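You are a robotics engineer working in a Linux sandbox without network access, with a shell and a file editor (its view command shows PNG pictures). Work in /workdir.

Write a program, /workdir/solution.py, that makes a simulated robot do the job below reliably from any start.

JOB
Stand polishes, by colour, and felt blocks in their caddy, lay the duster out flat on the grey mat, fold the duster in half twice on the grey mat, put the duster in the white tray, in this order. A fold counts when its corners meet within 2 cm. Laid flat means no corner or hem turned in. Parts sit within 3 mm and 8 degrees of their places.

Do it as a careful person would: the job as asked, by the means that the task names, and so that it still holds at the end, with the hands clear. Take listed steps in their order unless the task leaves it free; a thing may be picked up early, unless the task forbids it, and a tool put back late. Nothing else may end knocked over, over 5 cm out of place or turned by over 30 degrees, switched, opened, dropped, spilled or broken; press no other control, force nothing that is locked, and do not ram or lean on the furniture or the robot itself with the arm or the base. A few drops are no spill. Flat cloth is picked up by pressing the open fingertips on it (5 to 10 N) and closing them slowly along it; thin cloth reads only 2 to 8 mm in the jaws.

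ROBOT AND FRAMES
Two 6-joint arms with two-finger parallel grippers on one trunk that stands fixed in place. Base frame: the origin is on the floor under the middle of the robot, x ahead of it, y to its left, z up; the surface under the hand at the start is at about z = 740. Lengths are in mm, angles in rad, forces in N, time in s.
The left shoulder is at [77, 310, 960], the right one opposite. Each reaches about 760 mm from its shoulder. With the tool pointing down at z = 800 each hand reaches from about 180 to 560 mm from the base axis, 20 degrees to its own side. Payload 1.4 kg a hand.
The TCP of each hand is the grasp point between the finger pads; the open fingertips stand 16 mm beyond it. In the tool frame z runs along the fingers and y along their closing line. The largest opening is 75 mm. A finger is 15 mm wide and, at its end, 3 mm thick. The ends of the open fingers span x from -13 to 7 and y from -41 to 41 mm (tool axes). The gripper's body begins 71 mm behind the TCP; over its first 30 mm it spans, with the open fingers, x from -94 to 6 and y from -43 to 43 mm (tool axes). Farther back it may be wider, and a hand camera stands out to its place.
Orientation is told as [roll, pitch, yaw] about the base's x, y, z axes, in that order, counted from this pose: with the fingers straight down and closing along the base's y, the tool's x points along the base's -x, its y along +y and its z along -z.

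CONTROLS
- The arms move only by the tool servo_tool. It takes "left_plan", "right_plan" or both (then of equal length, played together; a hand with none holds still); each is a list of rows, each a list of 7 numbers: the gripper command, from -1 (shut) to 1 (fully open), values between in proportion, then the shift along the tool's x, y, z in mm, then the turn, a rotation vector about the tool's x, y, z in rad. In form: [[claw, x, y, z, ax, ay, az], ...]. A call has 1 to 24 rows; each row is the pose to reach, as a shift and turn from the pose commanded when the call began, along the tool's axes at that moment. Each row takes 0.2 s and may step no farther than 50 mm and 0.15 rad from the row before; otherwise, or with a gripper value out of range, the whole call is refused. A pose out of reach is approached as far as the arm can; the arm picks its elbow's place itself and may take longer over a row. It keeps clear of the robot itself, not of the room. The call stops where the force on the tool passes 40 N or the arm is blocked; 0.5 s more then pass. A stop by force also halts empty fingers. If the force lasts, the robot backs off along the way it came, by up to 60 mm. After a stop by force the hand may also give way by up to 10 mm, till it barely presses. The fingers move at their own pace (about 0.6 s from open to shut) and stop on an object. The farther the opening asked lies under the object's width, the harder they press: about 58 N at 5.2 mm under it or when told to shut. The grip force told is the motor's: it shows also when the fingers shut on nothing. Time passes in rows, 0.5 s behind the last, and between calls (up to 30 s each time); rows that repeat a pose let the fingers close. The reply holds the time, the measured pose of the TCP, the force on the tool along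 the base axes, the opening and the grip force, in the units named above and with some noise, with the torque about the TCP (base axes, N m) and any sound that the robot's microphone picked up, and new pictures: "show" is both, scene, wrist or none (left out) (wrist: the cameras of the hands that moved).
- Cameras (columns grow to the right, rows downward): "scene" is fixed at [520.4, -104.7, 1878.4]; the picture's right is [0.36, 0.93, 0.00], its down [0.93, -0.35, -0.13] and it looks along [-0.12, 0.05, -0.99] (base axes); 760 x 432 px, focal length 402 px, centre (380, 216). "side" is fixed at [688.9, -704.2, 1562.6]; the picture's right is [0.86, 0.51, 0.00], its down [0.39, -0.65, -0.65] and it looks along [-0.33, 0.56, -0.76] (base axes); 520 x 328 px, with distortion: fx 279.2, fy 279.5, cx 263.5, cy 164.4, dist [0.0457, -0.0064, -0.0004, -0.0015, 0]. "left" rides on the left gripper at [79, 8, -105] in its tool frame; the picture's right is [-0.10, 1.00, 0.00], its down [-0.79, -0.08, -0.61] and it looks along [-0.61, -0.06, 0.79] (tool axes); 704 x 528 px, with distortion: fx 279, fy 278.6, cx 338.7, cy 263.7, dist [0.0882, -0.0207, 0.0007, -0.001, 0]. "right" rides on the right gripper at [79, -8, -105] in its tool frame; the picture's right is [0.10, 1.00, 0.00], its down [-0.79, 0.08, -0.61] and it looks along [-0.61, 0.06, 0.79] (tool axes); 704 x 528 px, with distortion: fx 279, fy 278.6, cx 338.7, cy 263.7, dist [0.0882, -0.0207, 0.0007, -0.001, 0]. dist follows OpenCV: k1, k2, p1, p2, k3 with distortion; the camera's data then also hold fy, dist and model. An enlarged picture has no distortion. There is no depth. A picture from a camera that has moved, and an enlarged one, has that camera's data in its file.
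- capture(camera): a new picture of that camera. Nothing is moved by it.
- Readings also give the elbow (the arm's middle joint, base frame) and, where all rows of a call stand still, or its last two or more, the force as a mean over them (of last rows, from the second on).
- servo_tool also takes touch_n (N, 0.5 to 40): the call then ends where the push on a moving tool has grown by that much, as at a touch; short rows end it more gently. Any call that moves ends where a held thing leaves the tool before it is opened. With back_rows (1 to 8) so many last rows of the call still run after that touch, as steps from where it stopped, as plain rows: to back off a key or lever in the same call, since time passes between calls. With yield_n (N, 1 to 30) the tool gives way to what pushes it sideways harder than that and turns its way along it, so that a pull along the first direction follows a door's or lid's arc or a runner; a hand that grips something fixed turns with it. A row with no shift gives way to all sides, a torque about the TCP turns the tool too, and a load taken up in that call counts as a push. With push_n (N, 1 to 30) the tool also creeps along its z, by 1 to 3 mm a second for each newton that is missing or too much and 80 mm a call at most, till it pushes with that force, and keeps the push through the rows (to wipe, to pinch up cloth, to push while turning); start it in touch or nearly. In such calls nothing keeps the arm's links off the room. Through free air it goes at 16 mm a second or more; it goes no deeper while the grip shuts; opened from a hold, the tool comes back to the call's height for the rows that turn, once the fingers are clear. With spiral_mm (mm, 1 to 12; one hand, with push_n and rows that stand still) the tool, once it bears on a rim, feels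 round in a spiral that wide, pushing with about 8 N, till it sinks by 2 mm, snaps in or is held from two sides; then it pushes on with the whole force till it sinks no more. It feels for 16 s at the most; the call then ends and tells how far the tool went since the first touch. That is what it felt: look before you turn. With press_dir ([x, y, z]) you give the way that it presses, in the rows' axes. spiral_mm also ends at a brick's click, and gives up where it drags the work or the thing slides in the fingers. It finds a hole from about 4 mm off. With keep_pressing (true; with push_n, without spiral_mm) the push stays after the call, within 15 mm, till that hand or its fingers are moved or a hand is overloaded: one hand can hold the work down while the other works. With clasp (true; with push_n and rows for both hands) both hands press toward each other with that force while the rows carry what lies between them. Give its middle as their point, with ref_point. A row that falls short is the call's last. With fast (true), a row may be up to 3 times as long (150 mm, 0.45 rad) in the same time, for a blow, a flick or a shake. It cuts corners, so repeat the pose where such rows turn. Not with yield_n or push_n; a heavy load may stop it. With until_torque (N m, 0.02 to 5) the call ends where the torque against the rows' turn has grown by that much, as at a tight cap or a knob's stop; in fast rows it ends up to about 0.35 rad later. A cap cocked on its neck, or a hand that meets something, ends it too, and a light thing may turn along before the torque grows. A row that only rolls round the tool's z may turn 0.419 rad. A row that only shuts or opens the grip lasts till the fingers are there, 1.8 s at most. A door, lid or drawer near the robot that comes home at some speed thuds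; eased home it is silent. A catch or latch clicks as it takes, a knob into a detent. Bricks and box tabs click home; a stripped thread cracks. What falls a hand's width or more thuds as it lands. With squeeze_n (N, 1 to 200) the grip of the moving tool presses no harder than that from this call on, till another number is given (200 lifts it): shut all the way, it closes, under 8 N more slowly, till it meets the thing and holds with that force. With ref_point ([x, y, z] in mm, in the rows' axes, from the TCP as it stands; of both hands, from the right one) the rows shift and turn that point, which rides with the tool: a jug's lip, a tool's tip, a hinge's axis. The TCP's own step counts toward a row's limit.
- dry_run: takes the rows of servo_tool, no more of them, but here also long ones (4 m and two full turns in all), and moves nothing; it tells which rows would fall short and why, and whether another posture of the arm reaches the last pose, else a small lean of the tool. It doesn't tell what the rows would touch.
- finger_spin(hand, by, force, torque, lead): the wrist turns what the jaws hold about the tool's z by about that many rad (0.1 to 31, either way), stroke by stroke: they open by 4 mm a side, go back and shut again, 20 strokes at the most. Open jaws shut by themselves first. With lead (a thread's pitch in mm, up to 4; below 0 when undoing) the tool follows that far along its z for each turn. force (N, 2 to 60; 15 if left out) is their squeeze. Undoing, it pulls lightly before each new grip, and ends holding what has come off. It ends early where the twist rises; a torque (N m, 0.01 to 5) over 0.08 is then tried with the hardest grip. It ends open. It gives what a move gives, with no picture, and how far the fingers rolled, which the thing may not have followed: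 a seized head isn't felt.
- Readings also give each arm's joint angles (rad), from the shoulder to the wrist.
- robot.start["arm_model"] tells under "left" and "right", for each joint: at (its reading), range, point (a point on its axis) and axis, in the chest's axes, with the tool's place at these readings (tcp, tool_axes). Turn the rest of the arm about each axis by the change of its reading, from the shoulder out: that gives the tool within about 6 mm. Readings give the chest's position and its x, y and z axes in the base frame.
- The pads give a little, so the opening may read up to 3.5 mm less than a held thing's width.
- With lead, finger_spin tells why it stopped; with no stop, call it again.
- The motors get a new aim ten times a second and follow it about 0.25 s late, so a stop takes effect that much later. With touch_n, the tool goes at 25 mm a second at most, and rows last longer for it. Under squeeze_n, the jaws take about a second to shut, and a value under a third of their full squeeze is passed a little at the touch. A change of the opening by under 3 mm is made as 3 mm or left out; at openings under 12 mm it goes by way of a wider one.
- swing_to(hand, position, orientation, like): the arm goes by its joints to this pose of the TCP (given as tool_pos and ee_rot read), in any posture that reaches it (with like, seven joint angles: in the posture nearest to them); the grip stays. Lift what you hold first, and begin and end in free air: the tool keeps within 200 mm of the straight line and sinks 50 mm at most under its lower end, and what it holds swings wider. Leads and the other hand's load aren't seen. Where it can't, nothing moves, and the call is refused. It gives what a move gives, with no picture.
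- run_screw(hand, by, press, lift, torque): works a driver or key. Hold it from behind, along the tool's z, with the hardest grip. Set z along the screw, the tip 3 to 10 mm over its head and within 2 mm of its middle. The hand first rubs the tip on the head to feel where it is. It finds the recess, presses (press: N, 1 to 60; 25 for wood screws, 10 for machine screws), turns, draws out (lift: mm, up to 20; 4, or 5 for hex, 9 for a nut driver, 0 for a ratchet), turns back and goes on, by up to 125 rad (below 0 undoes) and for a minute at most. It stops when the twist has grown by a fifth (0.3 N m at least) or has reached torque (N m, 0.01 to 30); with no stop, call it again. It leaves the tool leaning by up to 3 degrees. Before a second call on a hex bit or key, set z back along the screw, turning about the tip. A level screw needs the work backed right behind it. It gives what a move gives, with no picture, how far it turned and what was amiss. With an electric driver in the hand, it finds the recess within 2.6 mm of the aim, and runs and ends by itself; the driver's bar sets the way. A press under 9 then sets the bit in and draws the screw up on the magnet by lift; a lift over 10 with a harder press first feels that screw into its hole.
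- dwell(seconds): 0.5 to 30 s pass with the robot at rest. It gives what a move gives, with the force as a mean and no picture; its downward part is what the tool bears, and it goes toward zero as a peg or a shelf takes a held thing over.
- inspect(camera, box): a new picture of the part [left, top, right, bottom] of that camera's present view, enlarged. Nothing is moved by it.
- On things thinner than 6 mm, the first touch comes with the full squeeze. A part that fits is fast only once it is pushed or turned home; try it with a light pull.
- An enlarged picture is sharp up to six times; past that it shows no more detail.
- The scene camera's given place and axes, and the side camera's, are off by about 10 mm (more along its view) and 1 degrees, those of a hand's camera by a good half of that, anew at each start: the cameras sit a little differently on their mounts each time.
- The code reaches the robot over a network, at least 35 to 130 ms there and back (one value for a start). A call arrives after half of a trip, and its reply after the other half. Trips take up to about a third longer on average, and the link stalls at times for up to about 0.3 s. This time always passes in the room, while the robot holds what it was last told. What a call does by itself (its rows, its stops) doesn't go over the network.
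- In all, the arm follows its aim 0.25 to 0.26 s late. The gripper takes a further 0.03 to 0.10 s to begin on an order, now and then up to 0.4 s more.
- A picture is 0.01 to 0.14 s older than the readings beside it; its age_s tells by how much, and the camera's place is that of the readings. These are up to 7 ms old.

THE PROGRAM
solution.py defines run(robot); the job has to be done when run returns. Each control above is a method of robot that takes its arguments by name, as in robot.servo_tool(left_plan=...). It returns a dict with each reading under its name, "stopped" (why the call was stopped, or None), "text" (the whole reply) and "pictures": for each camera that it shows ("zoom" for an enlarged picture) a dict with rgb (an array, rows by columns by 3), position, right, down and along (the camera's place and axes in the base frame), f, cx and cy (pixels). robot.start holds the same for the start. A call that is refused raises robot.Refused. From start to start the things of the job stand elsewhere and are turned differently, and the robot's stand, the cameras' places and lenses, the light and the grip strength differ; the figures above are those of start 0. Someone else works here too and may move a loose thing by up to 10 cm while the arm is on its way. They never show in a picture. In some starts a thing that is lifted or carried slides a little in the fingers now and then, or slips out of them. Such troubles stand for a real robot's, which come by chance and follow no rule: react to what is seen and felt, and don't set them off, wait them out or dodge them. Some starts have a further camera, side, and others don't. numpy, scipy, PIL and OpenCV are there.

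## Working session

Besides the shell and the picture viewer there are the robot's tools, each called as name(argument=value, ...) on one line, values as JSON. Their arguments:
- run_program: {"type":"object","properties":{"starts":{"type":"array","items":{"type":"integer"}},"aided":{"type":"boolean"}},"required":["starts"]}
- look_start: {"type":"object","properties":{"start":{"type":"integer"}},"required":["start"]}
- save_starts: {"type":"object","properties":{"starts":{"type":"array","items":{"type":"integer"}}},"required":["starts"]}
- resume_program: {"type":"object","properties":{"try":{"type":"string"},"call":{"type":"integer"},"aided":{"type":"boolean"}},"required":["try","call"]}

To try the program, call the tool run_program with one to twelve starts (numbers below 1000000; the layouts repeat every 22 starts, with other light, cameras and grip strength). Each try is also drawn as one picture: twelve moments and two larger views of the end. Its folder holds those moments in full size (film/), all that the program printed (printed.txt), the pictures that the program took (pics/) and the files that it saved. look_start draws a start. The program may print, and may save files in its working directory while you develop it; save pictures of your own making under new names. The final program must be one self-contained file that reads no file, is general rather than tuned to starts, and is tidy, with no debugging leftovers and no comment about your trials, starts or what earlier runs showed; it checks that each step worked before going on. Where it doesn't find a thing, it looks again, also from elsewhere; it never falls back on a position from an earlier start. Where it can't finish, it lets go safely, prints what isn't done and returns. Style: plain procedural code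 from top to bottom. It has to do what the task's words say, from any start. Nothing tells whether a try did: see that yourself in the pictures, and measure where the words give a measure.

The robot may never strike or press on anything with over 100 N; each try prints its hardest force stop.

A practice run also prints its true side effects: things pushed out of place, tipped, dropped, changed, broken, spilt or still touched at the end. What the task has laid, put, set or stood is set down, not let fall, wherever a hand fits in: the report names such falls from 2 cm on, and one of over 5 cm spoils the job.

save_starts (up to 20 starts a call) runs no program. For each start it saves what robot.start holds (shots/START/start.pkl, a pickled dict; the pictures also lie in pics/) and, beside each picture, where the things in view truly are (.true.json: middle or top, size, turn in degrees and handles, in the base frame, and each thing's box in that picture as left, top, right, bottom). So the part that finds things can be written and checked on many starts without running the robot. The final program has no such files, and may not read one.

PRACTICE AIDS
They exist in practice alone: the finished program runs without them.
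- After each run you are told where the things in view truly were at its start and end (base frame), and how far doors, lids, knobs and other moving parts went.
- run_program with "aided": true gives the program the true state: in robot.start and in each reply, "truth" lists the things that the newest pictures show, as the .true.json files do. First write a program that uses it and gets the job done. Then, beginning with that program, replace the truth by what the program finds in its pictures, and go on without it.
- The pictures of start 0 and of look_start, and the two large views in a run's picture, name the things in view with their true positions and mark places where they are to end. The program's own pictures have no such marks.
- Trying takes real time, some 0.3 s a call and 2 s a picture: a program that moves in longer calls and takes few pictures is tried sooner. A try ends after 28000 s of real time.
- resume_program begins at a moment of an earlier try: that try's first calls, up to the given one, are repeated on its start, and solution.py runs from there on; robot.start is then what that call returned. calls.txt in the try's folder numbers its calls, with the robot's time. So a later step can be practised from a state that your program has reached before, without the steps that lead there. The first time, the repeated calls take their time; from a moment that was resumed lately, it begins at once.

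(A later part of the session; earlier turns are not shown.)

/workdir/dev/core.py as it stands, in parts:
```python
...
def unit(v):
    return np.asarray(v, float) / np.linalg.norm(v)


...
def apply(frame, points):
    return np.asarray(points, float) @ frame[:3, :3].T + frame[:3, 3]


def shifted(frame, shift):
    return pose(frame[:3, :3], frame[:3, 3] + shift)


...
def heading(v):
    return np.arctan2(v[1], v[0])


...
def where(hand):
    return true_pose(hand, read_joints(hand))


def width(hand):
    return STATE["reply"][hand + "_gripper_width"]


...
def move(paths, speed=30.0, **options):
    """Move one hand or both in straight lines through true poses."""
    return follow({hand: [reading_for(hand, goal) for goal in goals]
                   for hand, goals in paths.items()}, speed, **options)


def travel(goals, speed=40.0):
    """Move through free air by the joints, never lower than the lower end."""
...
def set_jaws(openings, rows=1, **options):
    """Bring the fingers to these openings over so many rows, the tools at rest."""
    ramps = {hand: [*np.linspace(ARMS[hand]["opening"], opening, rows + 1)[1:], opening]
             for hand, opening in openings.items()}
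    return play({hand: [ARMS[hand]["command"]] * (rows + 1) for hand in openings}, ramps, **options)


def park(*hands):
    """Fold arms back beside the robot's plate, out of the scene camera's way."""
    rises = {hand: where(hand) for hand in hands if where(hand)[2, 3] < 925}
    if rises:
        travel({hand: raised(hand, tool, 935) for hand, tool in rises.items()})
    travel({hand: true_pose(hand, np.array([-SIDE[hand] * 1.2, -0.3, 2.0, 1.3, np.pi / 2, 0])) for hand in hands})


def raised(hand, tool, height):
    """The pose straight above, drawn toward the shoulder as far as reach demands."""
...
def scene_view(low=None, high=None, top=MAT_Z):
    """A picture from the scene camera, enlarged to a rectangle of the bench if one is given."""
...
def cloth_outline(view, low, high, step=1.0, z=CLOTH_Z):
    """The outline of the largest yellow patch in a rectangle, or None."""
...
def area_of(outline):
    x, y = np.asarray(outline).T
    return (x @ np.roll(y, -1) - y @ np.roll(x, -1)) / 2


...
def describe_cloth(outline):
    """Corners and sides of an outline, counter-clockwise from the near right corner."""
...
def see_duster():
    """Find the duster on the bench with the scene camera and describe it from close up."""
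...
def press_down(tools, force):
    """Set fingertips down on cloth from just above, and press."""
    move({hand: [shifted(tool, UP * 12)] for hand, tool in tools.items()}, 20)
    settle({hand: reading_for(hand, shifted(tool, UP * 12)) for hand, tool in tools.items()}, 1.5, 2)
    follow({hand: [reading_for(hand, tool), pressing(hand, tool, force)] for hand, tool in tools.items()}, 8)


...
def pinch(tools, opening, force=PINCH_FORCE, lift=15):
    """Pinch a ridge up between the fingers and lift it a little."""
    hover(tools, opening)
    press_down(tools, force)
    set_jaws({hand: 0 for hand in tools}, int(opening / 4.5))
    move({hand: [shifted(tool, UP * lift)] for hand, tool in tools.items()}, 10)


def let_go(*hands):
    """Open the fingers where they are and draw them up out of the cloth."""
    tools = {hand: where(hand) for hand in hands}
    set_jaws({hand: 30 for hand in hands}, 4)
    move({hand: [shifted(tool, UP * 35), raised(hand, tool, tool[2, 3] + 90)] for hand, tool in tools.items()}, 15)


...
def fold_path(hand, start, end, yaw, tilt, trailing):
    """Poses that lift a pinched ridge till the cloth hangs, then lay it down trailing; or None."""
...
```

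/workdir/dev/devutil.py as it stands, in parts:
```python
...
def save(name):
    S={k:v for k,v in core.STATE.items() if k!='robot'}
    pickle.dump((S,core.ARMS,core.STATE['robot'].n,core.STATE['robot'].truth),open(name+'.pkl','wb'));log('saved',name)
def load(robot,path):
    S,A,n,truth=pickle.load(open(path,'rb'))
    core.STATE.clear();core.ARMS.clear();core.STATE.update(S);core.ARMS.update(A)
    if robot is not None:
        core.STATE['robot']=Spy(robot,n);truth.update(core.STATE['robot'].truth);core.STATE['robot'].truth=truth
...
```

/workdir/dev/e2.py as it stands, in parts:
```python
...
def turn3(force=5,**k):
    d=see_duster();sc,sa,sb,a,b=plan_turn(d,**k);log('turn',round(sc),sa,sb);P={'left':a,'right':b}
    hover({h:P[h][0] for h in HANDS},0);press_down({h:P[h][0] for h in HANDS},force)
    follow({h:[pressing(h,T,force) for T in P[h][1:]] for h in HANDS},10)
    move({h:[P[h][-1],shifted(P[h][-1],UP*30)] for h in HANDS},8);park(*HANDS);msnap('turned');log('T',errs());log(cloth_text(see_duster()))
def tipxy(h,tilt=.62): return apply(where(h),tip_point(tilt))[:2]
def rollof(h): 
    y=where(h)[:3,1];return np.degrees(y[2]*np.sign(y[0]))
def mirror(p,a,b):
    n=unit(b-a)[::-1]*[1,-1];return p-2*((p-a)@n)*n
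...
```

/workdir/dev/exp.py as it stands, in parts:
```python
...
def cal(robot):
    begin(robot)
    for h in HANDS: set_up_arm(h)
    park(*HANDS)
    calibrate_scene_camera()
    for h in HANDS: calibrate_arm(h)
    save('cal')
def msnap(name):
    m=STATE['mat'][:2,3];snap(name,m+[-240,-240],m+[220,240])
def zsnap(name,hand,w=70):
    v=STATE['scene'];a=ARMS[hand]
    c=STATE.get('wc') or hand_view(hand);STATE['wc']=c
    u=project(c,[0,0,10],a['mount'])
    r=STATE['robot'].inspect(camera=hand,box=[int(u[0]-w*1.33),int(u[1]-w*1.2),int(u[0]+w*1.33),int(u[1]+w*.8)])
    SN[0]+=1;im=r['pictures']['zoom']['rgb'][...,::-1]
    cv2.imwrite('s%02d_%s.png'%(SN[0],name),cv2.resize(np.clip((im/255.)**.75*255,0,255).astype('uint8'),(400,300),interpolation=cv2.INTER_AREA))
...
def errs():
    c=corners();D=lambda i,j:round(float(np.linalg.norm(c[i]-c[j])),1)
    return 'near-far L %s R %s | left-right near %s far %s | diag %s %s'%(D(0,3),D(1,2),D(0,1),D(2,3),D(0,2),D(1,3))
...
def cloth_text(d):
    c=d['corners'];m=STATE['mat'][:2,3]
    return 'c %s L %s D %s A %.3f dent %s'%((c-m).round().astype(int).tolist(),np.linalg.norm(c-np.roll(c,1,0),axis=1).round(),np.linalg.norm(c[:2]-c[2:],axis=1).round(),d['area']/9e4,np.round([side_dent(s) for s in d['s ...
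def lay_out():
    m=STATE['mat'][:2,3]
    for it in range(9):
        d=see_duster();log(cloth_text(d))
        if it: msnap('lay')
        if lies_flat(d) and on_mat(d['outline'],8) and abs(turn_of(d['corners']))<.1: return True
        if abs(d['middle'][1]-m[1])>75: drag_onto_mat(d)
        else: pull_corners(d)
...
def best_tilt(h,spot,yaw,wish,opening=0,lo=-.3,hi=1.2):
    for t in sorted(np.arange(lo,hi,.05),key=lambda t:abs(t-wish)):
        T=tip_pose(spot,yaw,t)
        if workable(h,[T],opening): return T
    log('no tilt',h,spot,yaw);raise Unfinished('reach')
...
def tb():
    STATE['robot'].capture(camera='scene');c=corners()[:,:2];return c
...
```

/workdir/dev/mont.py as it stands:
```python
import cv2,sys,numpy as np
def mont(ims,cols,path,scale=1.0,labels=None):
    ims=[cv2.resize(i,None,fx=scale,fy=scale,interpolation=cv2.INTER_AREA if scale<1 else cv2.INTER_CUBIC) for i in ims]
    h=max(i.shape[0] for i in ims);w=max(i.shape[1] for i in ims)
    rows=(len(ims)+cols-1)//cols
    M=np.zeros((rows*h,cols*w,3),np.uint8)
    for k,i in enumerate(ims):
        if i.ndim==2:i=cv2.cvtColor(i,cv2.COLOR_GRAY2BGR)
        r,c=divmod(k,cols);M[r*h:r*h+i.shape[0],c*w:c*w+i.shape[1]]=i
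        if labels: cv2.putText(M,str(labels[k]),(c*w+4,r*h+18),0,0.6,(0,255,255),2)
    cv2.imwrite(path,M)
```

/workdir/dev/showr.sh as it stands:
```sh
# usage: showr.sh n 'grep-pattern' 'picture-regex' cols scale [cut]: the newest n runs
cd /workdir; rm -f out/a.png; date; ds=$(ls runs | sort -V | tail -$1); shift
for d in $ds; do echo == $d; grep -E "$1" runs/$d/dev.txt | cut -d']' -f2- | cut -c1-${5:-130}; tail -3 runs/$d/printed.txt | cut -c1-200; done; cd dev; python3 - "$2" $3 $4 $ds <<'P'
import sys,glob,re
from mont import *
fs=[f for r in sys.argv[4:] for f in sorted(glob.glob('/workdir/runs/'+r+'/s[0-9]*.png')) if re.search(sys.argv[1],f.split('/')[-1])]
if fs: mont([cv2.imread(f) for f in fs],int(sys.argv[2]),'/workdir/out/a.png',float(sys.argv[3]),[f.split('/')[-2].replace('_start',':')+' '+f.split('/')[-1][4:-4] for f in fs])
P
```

```bash
cd /workdir/dev; bash showr.sh 10 'PT|F2|stopped' 'turned|fold2' 7 .55 210
```

```text
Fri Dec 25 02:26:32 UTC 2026
== 041_start1
 PT0 B-T [[5, -2], [3, 3]]
 PT W 3.0 3.9 roll [-0.1 -0.4] [-0.1 -0.4] tip0 [ 0.5 -2.1] tip1 [ 1.3 -3.4] gB [-14.  15.] gT [-17.  16.] pred [[11, 3], [1, 8]] B-T [[5, -2], [2, 3]]
 PT W 3.0 4.8 roll [-0.3 -0.1] [-0.3 -0.1] tip0 [ 1.  -1.1] tip1 [ 1.  -2.3] gB [-15.  15.] gT [-22.  16.] pred [[6, -2], [-7, -2]] B-T [[9, -3], [7, 6]]
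 F2 got [[7, -13], [5, -4]] max 15.7
== 041_start2
 PT0 B-T [[3, -3], [0, 5]]
 call 141 servo_tool stopped: stopped in row 8 (left hand): the held thing left the tool; the commanded pose is now the measured one []
 PT W 2.9 2.0 roll [-0.4 -0. ] [-0.1 -0. ] tip0 [-1.4  0.3] tip1 [1.7 1.5] gB [3. 5.] gT [-7. 12.] pred [[6, 6], [0, 8]] B-T [[6, 0], [-7, 4]]
 PT W 8.3 8.7 roll [-0.6  0.9] [-0.1 -0.1] tip0 [-3.3  3. ] tip1 [-3.2  3.9] gB [-5.  3.] gT [-13.  12.] pred [[-4, -35], [-8, -23]] B-T [[10, 4], [-23, 9]]
 PT W 3.2 8.5 roll [-0.6  0.9] [-0.3 -0.2] tip0 [-3.1  3.5] tip1 [-3.3  2.8] gB [0. 2.] gT [-4.  1.] pred [[-3, -46], [-8, -27]] B-T [[14, 6], [-28, 8]]
 PT W 7.0 2.3 roll [-0.4  1.4] [-0.4 -0.1] tip0 [-3.3  4.9] tip1 [-2.  5.] gB [-1.  5.] gT [0. 9.] pred [[-4, -48], [-8, -22]] B-T [[13, 6], [-33, 6]]
== 041_start3
 PT0 B-T [[0, -2], [1, 5]]
 PT W 1.8 2.5 roll [ 0.6 -0.4] [ 0.6 -0.4] tip0 [ 1.6 -1.2] tip1 [-0.5 -3.6] gB [-13.  12.] gT [-17.  14.] pred [[8, -3], [5, -1]] B-T [[7, -1], [10, 8]]
 F2 got [[7, -18], [10, -9]] max 19.7
== 041_start5
 PT0 B-T [[3, -7], [2, 4]]
 PT W 2.5 2.2 roll [-0.4 -0. ] [ 0.1 -0. ] tip0 [-1.1  0.3] tip1 [ 2.5 -2.2] gB [ 1. 11.] gT [-18.  12.] pred [[20, 26], [-1, 14]] B-T [[23, 17], [1, 3]]
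 PT W 3.8 2.5 roll [-0.3 -0.2] [-0.1 -0.2] tip0 [ 0.6 -0.1] tip1 [ 1.4 -0.5] gB [-2. 16.] gT [-7. 16.] pred [[40, 38], [11, 21]] B-T [[27, 17], [1, 3]]
 call 186 servo_tool stopped: stopped in row 8 (left hand): the held thing left the tool; the commanded pose is now the measured one []
 PT W 2.9 0.0 roll [-0.4 -0.4] [-0.1 -0.1] tip0 [-1.  -1.7] tip1 [ 3.2 -0.7] gB [-1. -4.] gT [ 6. -1.] pred [[23, 26], [6, 8]] B-T [[17, 18], [-1, 3]]
 PT W 2.7 2.3 roll [-0.1 -0.5] [-0.1 -0.3] tip0 [-1.9 -0.7] tip1 [-1.6  1.9] gB [-6.  2.] gT [-6. 34.] pred [[12, -1], [25, 8]] B-T [[16, 18], [-37, 19]]
== 041_start7
 PT0 B-T [[2, -9], [1, 5]]
 call 141 servo_tool stopped: stopped in row 8 (right hand): the held thing left the tool; the commanded pose is now the measured one []
 PT W 2.5 2.0 roll [-0.2 -0. ] [-0.2 -0. ] tip0 [-1.  -0.6] tip1 [2.6 1.5] gB [-4.  8.] gT [-10.  17.] pred [[3, -9], [3, 10]] B-T [[6, -7], [-2, 8]]
 PT W 2.5 3.1 roll [ 0.7 -0.1] [ 0.7 -0.1] tip0 [ 2.4 -1.5] tip1 [1.9 0.7] gB [-13.   7.] gT [-18.  14.] pred [[-7, -29], [-11, -9]] B-T [[15, 1], [-9, 15]]
 PT W 2.8 3.1 roll [ 0.2 -0.3] [ 0.2 -0.3] tip0 [ 0.8 -1.8] tip1 [ 1.4 -2.2] gB [-11.   8.] gT [-11.   7.] pred [[-7, -26], [-15, -13]] B-T [[37, 23], [3, 16]]
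 F2 got [[-1, -34], [-35, -41]] max 68.5
== 041_start9
 PT0 B-T [[3, -3], [2, 3]]
 PT W 3.1 3.4 roll [-0.  -0.3] [ 0.  -0.2] tip0 [-0.3 -0.4] tip1 [ 1.6 -3.3] gB [-15.   9.] gT [-28.  12.] pred [[5, -1], [-11, -6]] B-T [[13, 4], [1, 0]]
 PT W 2.7 4.0 roll [-0.2 -0.5] [0.1 0.2] tip0 [-0.3 -0.3] tip1 [ 1.  -1.3] gB [-15.  19.] gT [-16.  18.] pred [[7, -2], [-9, -6]] B-T [[14, 4], [2, 0]]
 PT W 3.4 8.0 roll [-0.1 -0.4] [-0.1  0. ] tip0 [-0.7 -0.8] tip1 [ 1.1 -2.2] gB [-15.  15.] gT [-16.  16.] pred [[6, -6], [-10, -9]] B-T [[14, 4], [1, 0]]
 PT W 3.6 7.8 roll [ 0.1 -0.4] [0.1 0. ] tip0 [-0.2 -0.9] tip1 [ 2.  -2.7] gB [-18.  14.] gT [-19.  15.] pred [[4, -6], [-12, -11]] B-T [[11, 3], [2, 0]]
== 041_start11
 PT0 B-T [[5, -1], [1, 4]]
 PT W 3.4 3.6 roll [-0.4 -0.4] [-0.4 -0.4] tip0 [-0.4 -1.9] tip1 [-0.3 -3. ] gB [-9.  4.] gT [-20.   8.] pred [[2, -8], [-12, -10]] B-T [[4, 0], [1, 3]]
 call 173 servo_tool stopped: stopped in row 8 (right hand): the held thing left the tool; the commanded pose is now the measured one []
 PT W 2.9 2.9 roll [-0.4 -0.5] [-0.4 -0.5] tip0 [-0.5 -2.7] tip1 [ 2.8 -0.9] gB [-12.  15.] gT [-23.  16.] pred [[7, 4], [-8, 0]] B-T [[27, 10], [19, 6]]
 F2 got [[2, -29], [-6, -33]] max 46.3
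== 041_start15
 PT0 B-T [[5, -4], [3, 3]]
 call 146 servo_tool stopped: None ["left hand out of reach, approached as far as the arm can: row 1 (row 1: the arm can't take that pose from this posture; short by 0.0 mm and 0.087 rad)"]
 PT W 5.9 2.2 roll [0.  0.1] [-0.   0.1] tip0 [-0.4  0.4] tip1 [0.1 1.9] gB [-13.  15.] gT [-14.  18.] pred [[3, -5], [-3, -1]] B-T [[5, -3], [0, 2]]
 PT W 3.2 9.7 roll [2.8 0.4] [0.3 0.1] tip0 [-1.   0.8] tip1 [-2.2  1.2] gB [-15.   6.] gT [-17.  10.] pred [[-6, -27], [-10, -20]] B-T [[6, -3], [-2, 4]]
 call 184 servo_tool stopped: stopped in row 8 (left hand): the held thing left the tool; the commanded pose is now the measured one []
 PT W 3.0 2.4 roll [ 2.5 -0.1] [ 0.4 -0.1] tip0 [-1.1 -0.5] tip1 [-2.4  1.1] gB [ 1. -2.] gT [-14.  36.] pred [[0, -26], [11, 5]] B-T [[46, 59], [39, 90]]
 F2 got [[13, -11], [6, 20]] max 98.1
== 041_start16
 PT0 B-T [[3, -3], [4, 4]]
 call 157 servo_tool stopped: None ["right hand out of reach, approached as far as the arm can: row 1 (row 1: the arm can't take that pose from this posture; short by 0.0 mm and 0.087 rad)"]
 PT W 0.0 4.1 roll [ 4.7 -0.4] [ 4.7 -0.4] tip0 [16.4 -2.4] tip1 [16.5 -5.2] gB [-18.  14.] gT [-20.  15.] pred [[21, 28], [14, 33]] B-T [[4, -2], [3, 3]]
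 call 172 servo_tool stopped: stopped in row 8 (left hand): the held thing left the tool; the commanded pose is now the measured one []
 PT W 2.7 3.4 roll [0.1 2.8] [0.1 2.8] tip0 [ 1.6 -1.6] tip1 [2.8 0.4] gB [-9. 15.] gT [-24.  17.] pred [[10, -2], [-10, -6]] B-T [[15, 3], [2, 2]]
 call 186 servo_tool stopped: None ["right hand out of reach, approached as far as the arm can: row 3 (row 3: the arm would meet the robot's body; short by 7.0 mm and 0.07 rad)"]
 PT W 6.1 3.4 roll [ 0.2 -0.4] [ 0.2 -0.4] tip0 [ 2.1 -0.9] tip1 [ 2.3 -1.9] gB [-15.  15.] gT [-28.  14.] pred [[8, -5], [-22, -12]] B-T [[27, -16], [8, 11]]
 F2 got [[9, -7], [-10, 20]] max 31.4
== 041_start17
 PT0 B-T [[4, -1], [3, 3]]
 PT W 2.2 2.1 roll [-0.3 -0.3] [0.1 0. ] tip0 [-1.5 -0.8] tip1 [ 1.6 -5.1] gB [-6. 10.] gT [-16.  10.] pred [[18, 28], [2, 24]] B-T [[4, -1], [3, 1]]
 call 160 servo_tool stopped: stopped in row 8 (left hand): the held thing left the tool; the commanded pose is now the measured one []
 PT W 2.9 2.2 roll [ 0.2 -0.5] [-0.2  0.2] tip0 [-0.4 -1.4] tip1 [ 1.3 -0.5] gB [-1.  5.] gT [-8. 14.] pred [[7, 12], [3, 15]] B-T [[9, 6], [-6, 9]]
 PT W 5.7 2.2 roll [-0.5 -0.5] [-0.2 -0.1] tip0 [-2.9  0.7] tip1 [-3.3  0.4] gB [-1.  3.] gT [-9.  6.] pred [[14, -14], [1, -7]] B-T [[9, 5], [-11, 13]]
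 call 203 servo_tool stopped: stopped in row 8 (left hand): the held thing left the tool; the commanded pose is now the measured one []
 PT W 3.1 2.0 roll [-0.6 -0.4] [-0.1  0. ] tip0 [-3.8  1.2] tip1 [-2.3  1.2] gB [ 9. 10.] gT [2. 9.] pred [[12, 8], [0, 6]] B-T [[14, 17], [-14, 11]]
```

View /workdir/out/a.png

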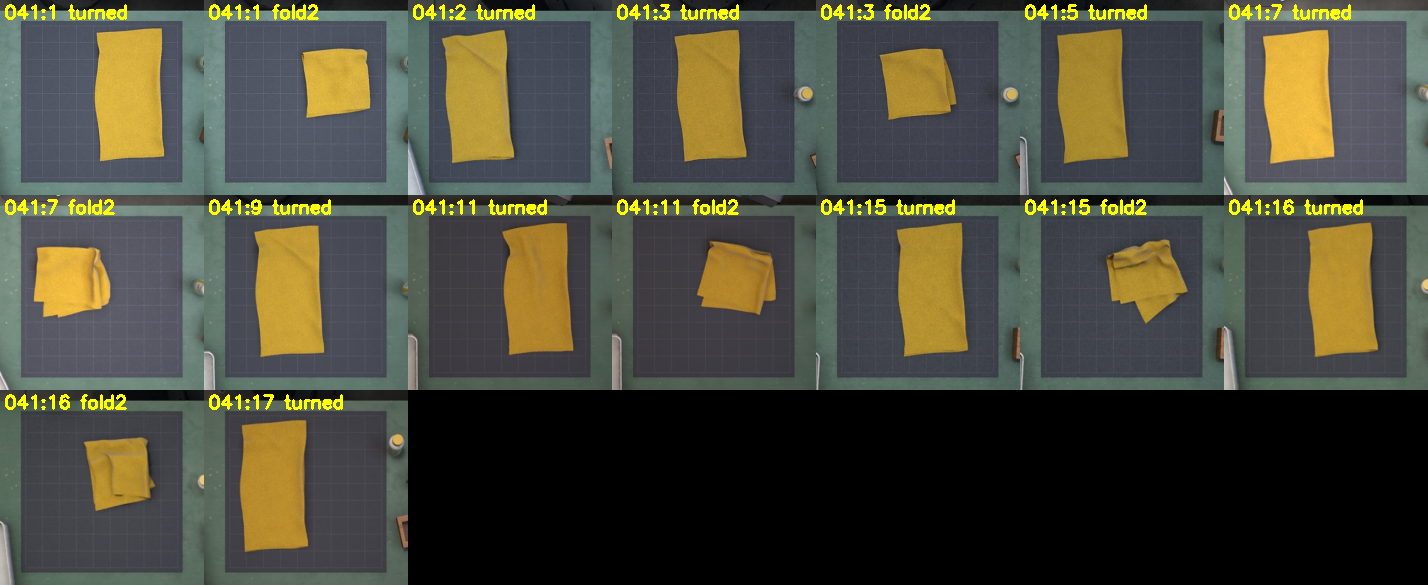

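```bash
cd /workdir/dev; cat > an.py <<'E'
from e2 import *
import glob,json
from PIL import Image
def loadview(f):
    j=json.load(open(f[:-4]+'.json'));v=dict(j,rgb=np.array(Image.open(f).convert('RGB')));v['pose']=STATE['scene']['pose'];return v
if __name__=='__main__':
  for s in (1,3,9,16,7):
    load(None,'../runs/041_start%d/laid.pkl'%s);m=STATE['mat'][:2,3]
    for f in sorted(glob.glob('../runs/041_start%d/pics/*zoom.png'%s))[::-1]:
        v=loadview(f)
        if 'f' not in v: print(v.keys());break
        o=cloth_outline(v,m-200,m+200)
        if o is not None and area_of(o)>86000: break
    d=describe_cloth(o);print(s,cloth_text(d))
    for k in range(4):
        sd=d['sides'][k];u=unit(sd[-1]-sd[0]);a=(sd-sd[0])@u;n=(sd-sd[0])@[u[1],-u[0]]
        print('   ',k,np.round([np.median(n[np.abs(a-t*a[-1])<5]) for t in np.linspace(.1,.9,9)]))
E
python3 an.py
```

```text
1 c [[-181, -126], [121, -151], [139, 145], [-158, 173]] L [300. 303. 297. 298.] D [419. 428.] A 0.983 dent [7. 8. 7. 9.]
    0 [ 0. -1.  1.  5.  7.  7.  3.  1.  0.]
    1 [ 0. -1.  1.  5.  8.  7.  3.  1. -1.]
    2 [-2. -5. -6. -5. -3. -4. -5. -5. -3.]
    3 [-1. -7. -8. -7. -6. -6. -7. -6. -2.]
3 c [[-181, -125], [120, -151], [140, 145], [-154, 172]] L [298. 302. 297. 295.] D [419. 424.] A 0.976 dent [7. 9. 8. 8.]
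    0 [-0. -1.  1.  4.  7.  6.  4.  1.  1.]
    1 [ 0. -0.  1.  5.  8.  7.  3.  1.  1.]
    2 [-3. -5. -7. -7. -5. -4. -5. -5. -5.]
    3 [-2. -5. -7. -6. -4. -5. -6. -4. -1.]
9 c [[-180, -123], [122, -150], [142, 147], [-150, 176]] L [301. 303. 298. 293.] D [420. 425.] A 0.979 dent [8. 9. 9. 7.]
    0 [ 0. -0.  2.  5.  7.  7.  4.  1.  1.]
    1 [ 0. -0.  1.  5.  8.  7.  4.  2.  2.]
    2 [-3. -7. -8. -7. -6. -7. -8. -7. -3.]
    3 [-1. -5. -7. -5. -4. -5. -6. -5. -2.]
16 c [[-177, -130], [121, -152], [139, 147], [-158, 171]] L [302. 299. 300. 298.] D [420. 427.] A 0.987 dent [ 6. 11.  7.  9.]
    0 [-0. -1.  0.  4.  6.  6.  3.  0.  0.]
    1 [ 1.  1.  3.  7. 10.  9.  5.  3.  2.]
    2 [-1. -5. -6. -5. -6. -4. -5. -5. -3.]
    3 [-2. -7. -8. -7. -6. -6. -6. -4. -1.]
7 c [[-180, -125], [121, -151], [141, 145], [-154, 174]] L [300. 302. 297. 296.] D [419. 426.] A 0.977 dent [8. 9. 9. 8.]
    0 [ 0. -0.  2.  5.  7.  6.  4.  1.  1.]
    1 [ 0. -0.  1.  5.  8.  7.  3.  1.  1.]
    2 [-3. -7. -9. -8. -6. -7. -6. -5. -3.]
    3 [-2. -6. -8. -7. -5. -6. -6. -5. -2.]
```

```bash
cd /workdir/dev; cat >> e2.py <<'E'
def bulge(side):
    return (side[len(side)*2//5:len(side)*3//5].mean(0)-side[0])@(unit(side[-1]-side[0])[::-1]*[1,-1])
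def plan1(cloth,way,far=50):
    corners,middle=cloth['corners'],STATE['mat'][:2,3]
    ends={'right':corners[:2].mean(0),'left':corners[2:].mean(0)}
    across=unit(ends['left']-ends['right']);trailing=-way*np.array([across[1],-across[0]])
    grips,paths={},{}
    for hand,side in (('right',cloth['sides'][0]),('left',cloth['sides'][2])):
        inward=-SIDE[hand]*across
        start=side[np.abs((side-ends[hand])@trailing).argmin()]+21*inward
        end=start+middle+[far if way>0 else -125,0]-cloth['middle']
        grips[hand]=best_tilt(hand,at(start,CLOTH_Z),heading(inward),.45,36,.4,.76)
        for tilt in (.45,.6,.72):
            paths[hand]=fold_path(hand,start,end,heading(inward),tilt,trailing)
            if paths[hand]: break
    return grips,paths
def fold1c():
    d=see_duster();way=1 if bulge(d['sides'][1])>bulge(d['sides'][3]) else -1
    G,P=plan1(d,way);pinch(G,36);log('W1',way,[width(h) for h in HANDS]);move(P,15);let_go(*HANDS);park(*HANDS);msnap('fold1');log('F1',errs())
    STATE['open']='left' if way>0 else 'right'
def fold2c(op=40,opc=40,force=6,ins=6.5,insc=20,tilt=.62,endx=-110,order='S',share=.3,look=False):
    m=STATE['mat'][:2,3];d=see_duster();c=d['corners'];c0=corners()[:,:2]
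    o=STATE['open'];oc=c[:2] if o=='right' else c[:1:-1];cc=c[2:] if o=='right' else c[:2]
    tr=unit(oc[1]-oc[0]);across=np.array([-tr[1],tr[0]])
    G={};P={};S={};O={h:op if h==o else opc for h in HANDS}
    for h,side in (('right',d['sides'][0]),('left',d['sides'][2])):
        mid=oc.mean(0)+(h!=o)*share*(cc.mean(0)-oc.mean(0))
        inw=-SIDE[h]*across;st=S[h]=side[np.argsort(np.abs((side-mid)@tr))[:7]].mean(0)+inw*(ins if h==o else insc)
        G[h]=best_tilt(h,at(st,743 if h==o else 744),heading(inw),tilt,O[h],.5,.76)
        P[h]=fold_path(h,st,st+[m[0]+endx-d['middle'][0],0],heading(inw),tilt,tr)
    set_jaws(O);travel({h:raised(h,shifted(G[h],at(SIDE[h]*across*40,0)),900) for h in HANDS});travel({h:raised(h,shifted(G[h],at(SIDE[h]*across*10,0)),830) for h in HANDS})
    press_down(G,force)
    r0=[rollof(h) for h in HANDS];t0={h:tipxy(h) for h in HANDS}
    if look: zsnap('set',o)
    for hs in {'S':[HANDS],'O':[[o],[h for h in HANDS if h!=o]],'C':[[h for h in HANDS if h!=o],[o]]}[order]: set_jaws({h:0 for h in hs},9)
    t1={h:tipxy(h) for h in HANDS};w=[width(h) for h in HANDS]
    v=scene_view(d['outline'].min(0)-25,d['outline'].max(0)+25);c1=tb()
    far=np.argsort(-c0[:,0]);lo=(2,3) if o=='left' else (0,1);B=[i for i in far if i in lo];T=[i for i in far if i not in lo]
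    g=(c1-c0)@tr;I=lambda x:np.round(x).astype(int).tolist()
    log('PT0 B-T',I([c0[B[0]]-c0[T[0]],c0[B[1]]-c0[T[1]]]),'W',w,'roll',np.array(r0),'tip0',I([t0[h]-S[h] for h in HANDS]),'tip1',I([(t1[h]-S[h])@tr for h in HANDS]),'gB',I(g[B]),'gT',I(g[T]),'pred',I([c1[X[0]]-mirror(c1[X[1]],t1['left'],t1['right']) for X in (B,T)]))
    rec=dict(view=v,before=d,c0=c0,c1=c1,t0=t0,t1=t1,S=S,w=w,tools={h:where(h) for h in HANDS},B=B,T=T,m=m,tr=tr)
    move({h:[shifted(G[h],UP*15)] for h in HANDS},10)
    if look: zsnap('up',o)
    move(P,15);rec['down']=tb();w=[width(h) for h in HANDS];let_go(*HANDS)
    move({h:[shifted(where(h),at(SIDE[h]*across*60,20))] for h in HANDS});park(*HANDS)
    msnap('fold2');e=rec['end']=corners()[:,:2];pickle.dump(rec,open('rec.pkl','wb'))
    log('F2 got',I([e[X[0]]-e[X[1]] for X in (B,T)]),'B-T',I([e[B[0]]-e[T[0]],e[B[1]]-e[T[1]]]),w,'max %.1f'%max(np.linalg.norm(a-b) for a in e for b in e));save('fold2')
E
cat > t1.py <<'E'
from e2 import *
for s in (1,2,5,7,16,17):
    load(None,'../runs/041_start%d/laid.pkl'%s);m=STATE['mat'][:2,3]
    c=m+SQUARE+[-15,10];o=np.vstack([np.linspace(c[k],c[(k+1)%4],300)[:-1] for k in range(4)]);d=describe_cloth(o)
    G,P=plan1(d,1)
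    for h in HANDS: print(s,m,h,P[h] and (apply(P[h][3],[7,0,16])[0]-m[0]).round(),P[h] and np.array([T[0,2] for T in P[h]]),P[h] and round(P[h][-1][1,2],2))
E
python3 t1.py
```

```text
1 [472. -34.] left -179.0 [-0.1 -0.1 -0.1 -0.4 -0.4 -0.4 -0.4 -0.3 -0.2 -0.2] -0.43
1 [472. -34.] right -181.0 [-0.1 -0.1 -0.1 -0.4 -0.4 -0.4 -0.4 -0.4 -0.3 -0.2] 0.43
2 [436. 138.] left -179.0 [-0.1 -0.1 -0.1 -0.4 -0.4 -0.4 -0.4 -0.4 -0.4 -0.4] -0.43
2 [436. 138.] right -181.0 [-0.1 -0.1 -0.1 -0.4 -0.4 -0.4 -0.4 -0.4 -0.3 -0.2] 0.43
5 [428. 170.] left -179.0 [-0.1 -0.1 -0.1 -0.3 -0.4 -0.4 -0.4 -0.4 -0.3 -0.3] -0.43
5 [428. 170.] right -181.0 [-0.1 -0.1 -0.1 -0.4 -0.4 -0.4 -0.4 -0.3 -0.2 -0.1] 0.43
7 [488. 130.] left -179.0 [-0.1 -0.1 -0.1 -0.4 -0.4 -0.4 -0.4 -0.3 -0.2 -0.2] -0.43
7 [488. 130.] right -181.0 [-0.1 -0.1 -0.1 -0.4 -0.4 -0.4 -0.4 -0.3 -0.2 -0.1] 0.43
16 [428.   6.] left -179.0 [-0.1 -0.1 -0.1 -0.4 -0.4 -0.4 -0.4 -0.4 -0.4 -0.4] -0.43
16 [428.   6.] right -181.0 [-0.1 -0.1 -0.1 -0.4 -0.4 -0.4 -0.4 -0.4 -0.4 -0.4] 0.43
17 [456. 178.] left -179.0 [-0.1 -0.1 -0.1 -0.2 -0.3 -0.3 -0.2 -0.2 -0.2 -0.1] -0.43
17 [456. 178.] right -181.0 [-0.1 -0.1 -0.1 -0.4 -0.4 -0.4 -0.4 -0.2  0.   0. ] 0.43
```

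```bash
cd /workdir; cat > solution.py <<'E'
import sys,os; sys.path.insert(0,'/workdir/dev')
from e2 import *
def run(robot):
    s=int(os.getcwd().split('start')[-1])
    cal(robot)
    if not lay_out(): return
    save('laid')
    fold1c();save('fold1')
    turn3();save('turned')
    fold2c(look=True)
E
```

```text
(no output)
```

run_program(starts=[1,2,5,7,9,15,17], aided=true)

```text
start 1: the program ran to its end; ended at 283 s after 153 calls; force stops 0; side effects: none; picture: runs/042_start1/film.png
truly, at the start (base frame, mm): polish caddy middle [568.0, 323.0, 757.0], turned -109.0 degrees; coarse polish middle [425.0, 316.0, 786.0], turned 13.0 degrees; medium polish middle [385.0, 208.0, 786.0], turned 0.0 degrees; fine polish middle [366.0, 272.0, 786.0], turned -140.0 degrees; felt block middle [437.0, 439.0, 772.0], turned -112.0 degrees; felt block middle [294.0, 265.0, 772.0], turned 75.0 degrees; duster middle [391.0, -354.0, 740.0], its own corners [[244.0, -189.0, 735.0], [239.0, -490.0, 716.0], [530.0, -512.0, 741.0], [546.0, -211.0, 745.0]], 100% lying open; grey mat top [475.0, -30.0, 742.0], turned -90.0 degrees; white tray top [661.0, -379.0, 744.0], turned -86.0 degrees; tray middle [661.0, -379.0, 752.0], turned -86.0 degrees
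truly, at the end (base frame, mm): polish caddy middle [568.0, 323.0, 757.0], turned -109.0 degrees; coarse polish middle [425.0, 316.0, 786.0], turned 13.0 degrees; medium polish middle [384.0, 210.0, 786.0], turned 5.0 degrees; fine polish middle [366.0, 272.0, 786.0], turned -140.0 degrees; felt block middle [437.0, 439.0, 772.0], turned -112.0 degrees; felt block middle [294.0, 265.0, 772.0], turned 75.0 degrees; duster middle [429.0, 30.0, 747.0], its own corners [[513.0, 87.0, 743.0], [476.0, 111.0, 743.0], [500.0, 109.0, 743.0], [499.0, 107.0, 745.0]], 29% lying open; grey mat top [475.0, -30.0, 742.0], turned -90.0 degrees; white tray top [661.0, -379.0, 744.0], turned -86.0 degrees

start 2: the program ran to its end; ended at 309 s after 171 calls; force stops 0; side effects: none; picture: runs/042_start2/film.png
truly, at the start (base frame, mm): polish caddy middle [528.0, 469.0, 757.0], turned -79.0 degrees; coarse polish middle [329.0, 467.0, 786.0], turned -139.0 degrees; medium polish middle [348.0, 402.0, 786.0], turned 11.0 degrees; fine polish middle [424.0, 612.0, 786.0], turned 8.0 degrees; felt block middle [352.0, 632.0, 772.0], turned 163.0 degrees; felt block middle [259.0, 403.0, 772.0], turned 5.0 degrees; duster middle [345.0, -204.0, 741.0], its own corners [[193.0, -43.0, 736.0], [187.0, -345.0, 730.0], [488.0, -359.0, 741.0], [496.0, -57.0, 746.0]], 100% lying open; grey mat top [425.0, 120.0, 742.0], turned -90.0 degrees; white tray top [633.0, -188.0, 744.0], turned -73.0 degrees; tray middle [633.0, -188.0, 752.0], turned -73.0 degrees
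truly, at the end (base frame, mm): polish caddy middle [528.0, 469.0, 757.0], turned -79.0 degrees; coarse polish middle [329.0, 467.0, 786.0], turned -139.0 degrees; medium polish middle [348.0, 402.0, 786.0], turned 11.0 degrees; fine polish middle [424.0, 612.0, 786.0], turned 8.0 degrees; felt block middle [352.0, 632.0, 772.0], turned 163.0 degrees; felt block middle [259.0, 403.0, 772.0], turned 5.0 degrees; duster middle [382.0, 48.0, 747.0], its own corners [[466.0, 108.0, 745.0], [432.0, 124.0, 743.0], [459.0, 119.0, 743.0], [457.0, 123.0, 744.0]], 28% lying open; grey mat top [425.0, 120.0, 742.0], turned -90.0 degrees; white tray top [633.0, -188.0, 744.0], turned -73.0 degrees

start 5: the program ran to its end; ended at 281 s after 157 calls; force stops 0; side effects: none; picture: runs/042_start5/film.png
truly, at the start (base frame, mm): polish caddy middle [496.0, 501.0, 757.0], turned -97.0 degrees; coarse polish middle [398.0, 559.0, 786.0], turned 70.0 degrees; medium polish middle [373.0, 433.0, 786.0], turned 101.0 degrees; fine polish middle [336.0, 500.0, 786.0], turned -142.0 degrees; felt block middle [281.0, 608.0, 772.0], turned -58.0 degrees; felt block middle [265.0, 412.0, 772.0], turned -84.0 degrees; duster middle [357.0, -162.0, 741.0], its own corners [[203.0, -3.0, 741.0], [199.0, -304.0, 741.0], [503.0, -314.0, 741.0], [506.0, -14.0, 744.0]], 100% lying open; grey mat top [425.0, 170.0, 742.0], turned -90.0 degrees; white tray top [615.0, -155.0, 744.0], turned -88.0 degrees; tray middle [615.0, -155.0, 752.0], turned -88.0 degrees
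truly, at the end (base frame, mm): polish caddy middle [496.0, 501.0, 757.0], turned -97.0 degrees; coarse polish middle [398.0, 559.0, 786.0], turned 70.0 degrees; medium polish middle [373.0, 433.0, 786.0], turned 101.0 degrees; fine polish middle [336.0, 500.0, 786.0], turned -142.0 degrees; felt block middle [281.0, 608.0, 772.0], turned -58.0 degrees; felt block middle [265.0, 412.0, 772.0], turned -84.0 degrees; duster middle [378.0, 106.0, 747.0], its own corners [[452.0, 189.0, 746.0], [441.0, 172.0, 743.0], [452.0, 171.0, 743.0], [452.0, 181.0, 744.0]], 27% lying open; grey mat top [425.0, 170.0, 742.0], turned -90.0 degrees; white tray top [615.0, -155.0, 744.0], turned -88.0 degrees

start 7: the program ran to its end; ended at 325 s after 187 calls; force stops 0; side effects: none; picture: runs/042_start7/film.png
truly, at the start (base frame, mm): polish caddy middle [581.0, 479.0, 757.0], turned -109.0 degrees; coarse polish middle [408.0, 454.0, 786.0], turned 50.0 degrees; medium polish middle [449.0, 345.0, 786.0], turned 28.0 degrees; fine polish middle [425.0, 568.0, 786.0], turned 168.0 degrees; felt block middle [321.0, 576.0, 772.0], turned 9.0 degrees; felt block middle [315.0, 399.0, 772.0], turned 22.0 degrees; duster middle [399.0, -238.0, 742.0], its own corners [[263.0, -64.0, 743.0], [237.0, -363.0, 718.0], [529.0, -403.0, 741.0], [562.0, -117.0, 741.0]], 100% lying open; grey mat top [475.0, 120.0, 742.0], turned -90.0 degrees; white tray top [671.0, -224.0, 744.0], turned -64.0 degrees
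truly, at the end (base frame, mm): polish caddy middle [581.0, 479.0, 757.0], turned -109.0 degrees; coarse polish middle [408.0, 454.0, 786.0], turned 50.0 degrees; medium polish middle [449.0, 345.0, 786.0], turned 28.0 degrees; fine polish middle [425.0, 568.0, 786.0], turned 168.0 degrees; felt block middle [321.0, 576.0, 772.0], turned 9.0 degrees; felt block middle [315.0, 399.0, 772.0], turned 22.0 degrees; duster middle [495.0, 163.0, 744.0], its own corners [[326.0, 284.0, 743.0], [370.0, -8.0, 743.0], [652.0, 59.0, 743.0], [589.0, 227.0, 743.0]], 88% lying open; grey mat top [475.0, 120.0, 742.0], turned -90.0 degrees; white tray top [671.0, -224.0, 744.0], turned -64.0 degrees

start 9: the program ran to its end; ended at 332 s after 193 calls; force stops 0; side effects: none; picture: runs/042_start9/film.png
truly, at the start (base frame, mm): polish caddy middle [543.0, 451.0, 757.0], turned -108.0 degrees; coarse polish middle [373.0, 373.0, 786.0], turned -140.0 degrees; medium polish middle [405.0, 307.0, 786.0], turned -84.0 degrees; fine polish middle [308.0, 565.0, 786.0], turned -32.0 degrees; felt block middle [340.0, 494.0, 772.0], turned 58.0 degrees; felt block middle [278.0, 361.0, 772.0], turned 131.0 degrees; duster middle [349.0, -351.0, 741.0], its own corners [[188.0, -199.0, 735.0], [197.0, -501.0, 741.0], [501.0, -496.0, 741.0], [491.0, -195.0, 742.0]], 100% lying open; grey mat top [425.0, 70.0, 742.0], turned -90.0 degrees; white tray top [657.0, -248.0, 744.0], turned -89.0 degrees
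truly, at the end (base frame, mm): polish caddy middle [543.0, 451.0, 757.0], turned -108.0 degrees; coarse polish middle [373.0, 373.0, 786.0], turned -140.0 degrees; medium polish middle [405.0, 307.0, 786.0], turned -84.0 degrees; fine polish middle [308.0, 565.0, 786.0], turned -32.0 degrees; felt block middle [340.0, 494.0, 772.0], turned 58.0 degrees; felt block middle [278.0, 361.0, 772.0], turned 131.0 degrees; duster middle [408.0, 63.0, 743.0], its own corners [[253.0, 153.0, 743.0], [264.0, -92.0, 743.0], [567.0, -74.0, 743.0], [537.0, 225.0, 744.0]], 100% lying open; grey mat top [425.0, 70.0, 742.0], turned -90.0 degrees; white tray top [657.0, -248.0, 744.0], turned -89.0 degrees

start 15: the program ran to its end; ended at 270 s after 156 calls; force stops 0; side effects: none; picture: runs/042_start15/film.png
truly, at the start (base frame, mm): polish caddy middle [541.0, 361.0, 757.0], turned 87.0 degrees; coarse polish middle [432.0, 414.0, 786.0], turned -63.0 degrees; medium polish middle [353.0, 265.0, 786.0], turned 44.0 degrees; fine polish middle [367.0, 396.0, 786.0], turned 45.0 degrees; felt block middle [357.0, 524.0, 772.0], turned 155.0 degrees; felt block middle [280.0, 295.0, 772.0], turned 79.0 degrees; duster middle [352.0, -344.0, 741.0], its own corners [[195.0, -187.0, 740.0], [196.0, -489.0, 740.0], [500.0, -494.0, 741.0], [499.0, -192.0, 742.0]], 100% lying open; grey mat top [425.0, 20.0, 742.0], turned -90.0 degrees; white tray top [654.0, -319.0, 744.0], turned -93.0 degrees
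truly, at the end (base frame, mm): polish caddy middle [541.0, 361.0, 757.0], turned 87.0 degrees; coarse polish middle [432.0, 414.0, 786.0], turned -63.0 degrees; medium polish middle [353.0, 265.0, 786.0], turned 44.0 degrees; fine polish middle [367.0, 396.0, 786.0], turned 45.0 degrees; felt block middle [357.0, 524.0, 772.0], turned 155.0 degrees; felt block middle [280.0, 295.0, 772.0], turned 79.0 degrees; duster middle [379.0, 66.0, 748.0], its own corners [[445.0, 159.0, 744.0], [436.0, 129.0, 743.0], [444.0, 136.0, 744.0], [443.0, 152.0, 743.0]], 27% lying open; grey mat top [425.0, 20.0, 742.0], turned -90.0 degrees; white tray top [654.0, -319.0, 744.0], turned -93.0 degrees

start 17: the program ran to its end; ended at 265 s after 149 calls; force stops 0; side effects: none; picture: runs/042_start17/film.png
truly, at the start (base frame, mm): polish caddy middle [547.0, 505.0, 757.0], turned -78.0 degrees; coarse polish middle [371.0, 515.0, 786.0], turned 88.0 degrees; medium polish middle [374.0, 378.0, 786.0], turned -178.0 degrees; fine polish middle [378.0, 587.0, 786.0], turned -29.0 degrees; felt block middle [310.0, 519.0, 772.0], turned -108.0 degrees; felt block middle [445.0, 428.0, 772.0], turned -136.0 degrees; duster middle [393.0, -177.0, 740.0], its own corners [[241.0, -16.0, 735.0], [237.0, -318.0, 727.0], [537.0, -331.0, 741.0], [543.0, -30.0, 742.0]], 100% lying open; grey mat top [475.0, 170.0, 742.0], turned -90.0 degrees; white tray top [660.0, -178.0, 744.0], turned -83.0 degrees
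truly, at the end (base frame, mm): polish caddy middle [547.0, 505.0, 757.0], turned -78.0 degrees; coarse polish middle [371.0, 515.0, 786.0], turned 88.0 degrees; medium polish middle [374.0, 378.0, 786.0], turned -178.0 degrees; fine polish middle [378.0, 587.0, 786.0], turned -29.0 degrees; felt block middle [310.0, 519.0, 772.0], turned -108.0 degrees; felt block middle [445.0, 428.0, 772.0], turned -136.0 degrees; duster middle [446.0, 71.0, 748.0], its own corners [[495.0, 193.0, 743.0], [478.0, 189.0, 743.0], [524.0, -5.0, 743.0], [555.0, 69.0, 743.0]], 39% lying open; grey mat top [475.0, 170.0, 742.0], turned -90.0 degrees; white tray top [660.0, -178.0, 744.0], turned -83.0 degrees
```

```bash
cd /workdir/dev; bash showr.sh 7 'PT|F2|F1|stopped' 'fold1|turned|set|up|fold2' 5 .6 210
```

```text
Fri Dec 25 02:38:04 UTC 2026
== 042_start1
 F1 near-far L 22.0 R 15.2 | left-right near 302.4 far 301.2 | diag 317.1 286.4
 PT0 B-T [[-14, 16], [-14, -4]] W [2.4, 1.8] roll [-0.2 -0.3] tip0 [[-3, 0], [-2, -1]] tip1 [-2, 0] gB [-20, 15] gT [-17, 15] pred [[-1, -1], [30, -22]]
 F2 got [[-1, -2], [37, -24]] B-T [[-14, 20], [24, -2]] [2.4, 1.8] max 44.1
== 042_start2
 F1 near-far L 18.4 R 14.1 | left-right near 301.9 far 301.7 | diag 315.7 287.8
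 PT0 B-T [[-15, 13], [-14, -2]] W [2.5, 2.1] roll [-0.1 -0.2] tip0 [[0, 1], [-1, -2]] tip1 [0, 1] gB [-18, 16] gT [-17, 15] pred [[-1, 1], [28, -16]]
 F2 got [[-2, 4], [34, -16]] B-T [[-9, 15], [27, -5]] [2.3, 2.1] max 37.6
== 042_start5
 F1 near-far L 8.3 R 3.7 | left-right near 302.7 far 302.3 | diag 305.5 299.6
 call 142 servo_tool stopped: stopped in row 8 (left hand): the held thing left the tool; the commanded pose is now the measured one []
 PT0 B-T [[-4, -7], [-4, -3]] W [5.6, 2.0] roll [-0.2  0.1] tip0 [[0, 1], [-1, -1]] tip1 [2, 2] gB [-12, 18] gT [-11, 14] pred [[-3, 2], [2, 9]]
 F2 got [[0, 10], [11, 17]] B-T [[0, -8], [11, -1]] [5.4, 2.0] max 20.2
== 042_start7
 call 110 servo_tool stopped: None ['right hand out of reach, approached as far as the arm can: row 2 (row 2: joint 4 at its end (1 is at the shoulder); short by 11.0 mm and 0.017 rad)']
 call 123 servo_tool stopped: None ['right hand out of reach, approached as far as the arm can: row 1 (row 1: joint 4 at its end (1 is at the shoulder); short by 7.0 mm and 0.017 rad)']
 call 144 servo_tool stopped: None ["right hand out of reach, approached as far as the arm can: row 6 (row 6: the arm can't take that pose from this posture; short by 10.0 mm and 0.0 rad)"]
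== 042_start9
 call 70 servo_tool stopped: stopped in row 5 (left hand): the held thing left the tool; the commanded pose is now the measured one []
== 042_start15
 call 71 servo_tool stopped: stopped in row 4 (left hand): the held thing left the tool; the commanded pose is now the measured one []
 F1 near-far L 7.3 R 4.4 | left-right near 303.1 far 301.2 | diag 306.0 298.3
 PT0 B-T [[-4, -6], [-6, -5]] W [2.4, 1.9] roll [-0.9 -0.1] tip0 [[-5, 6], [2, -2]] tip1 [-2, 2] gB [-13, 17] gT [-11, 11] pred [[-3, -1], [3, 6]]
 F2 got [[-1, 16], [9, 30]] B-T [[-2, -7], [8, 7]] [2.4, 1.9] max 31.3
== 042_start17
 F1 near-far L 13.3 R 27.8 | left-right near 302.0 far 302.0 | diag 315.0 289.4
 PT0 B-T [[-12, -6], [-11, -26]] W [2.1, 2.0] roll [-0.1 -0.3] tip0 [[0, 1], [-2, -3]] tip1 [1, -2] gB [-2, 8] gT [-15, 17] pred [[-21, 34], [-3, 16]]
 F2 got [[31, 74], [17, 4]] B-T [[60, -124], [46, -194]] [2.1, 1.8] max 200.1
```

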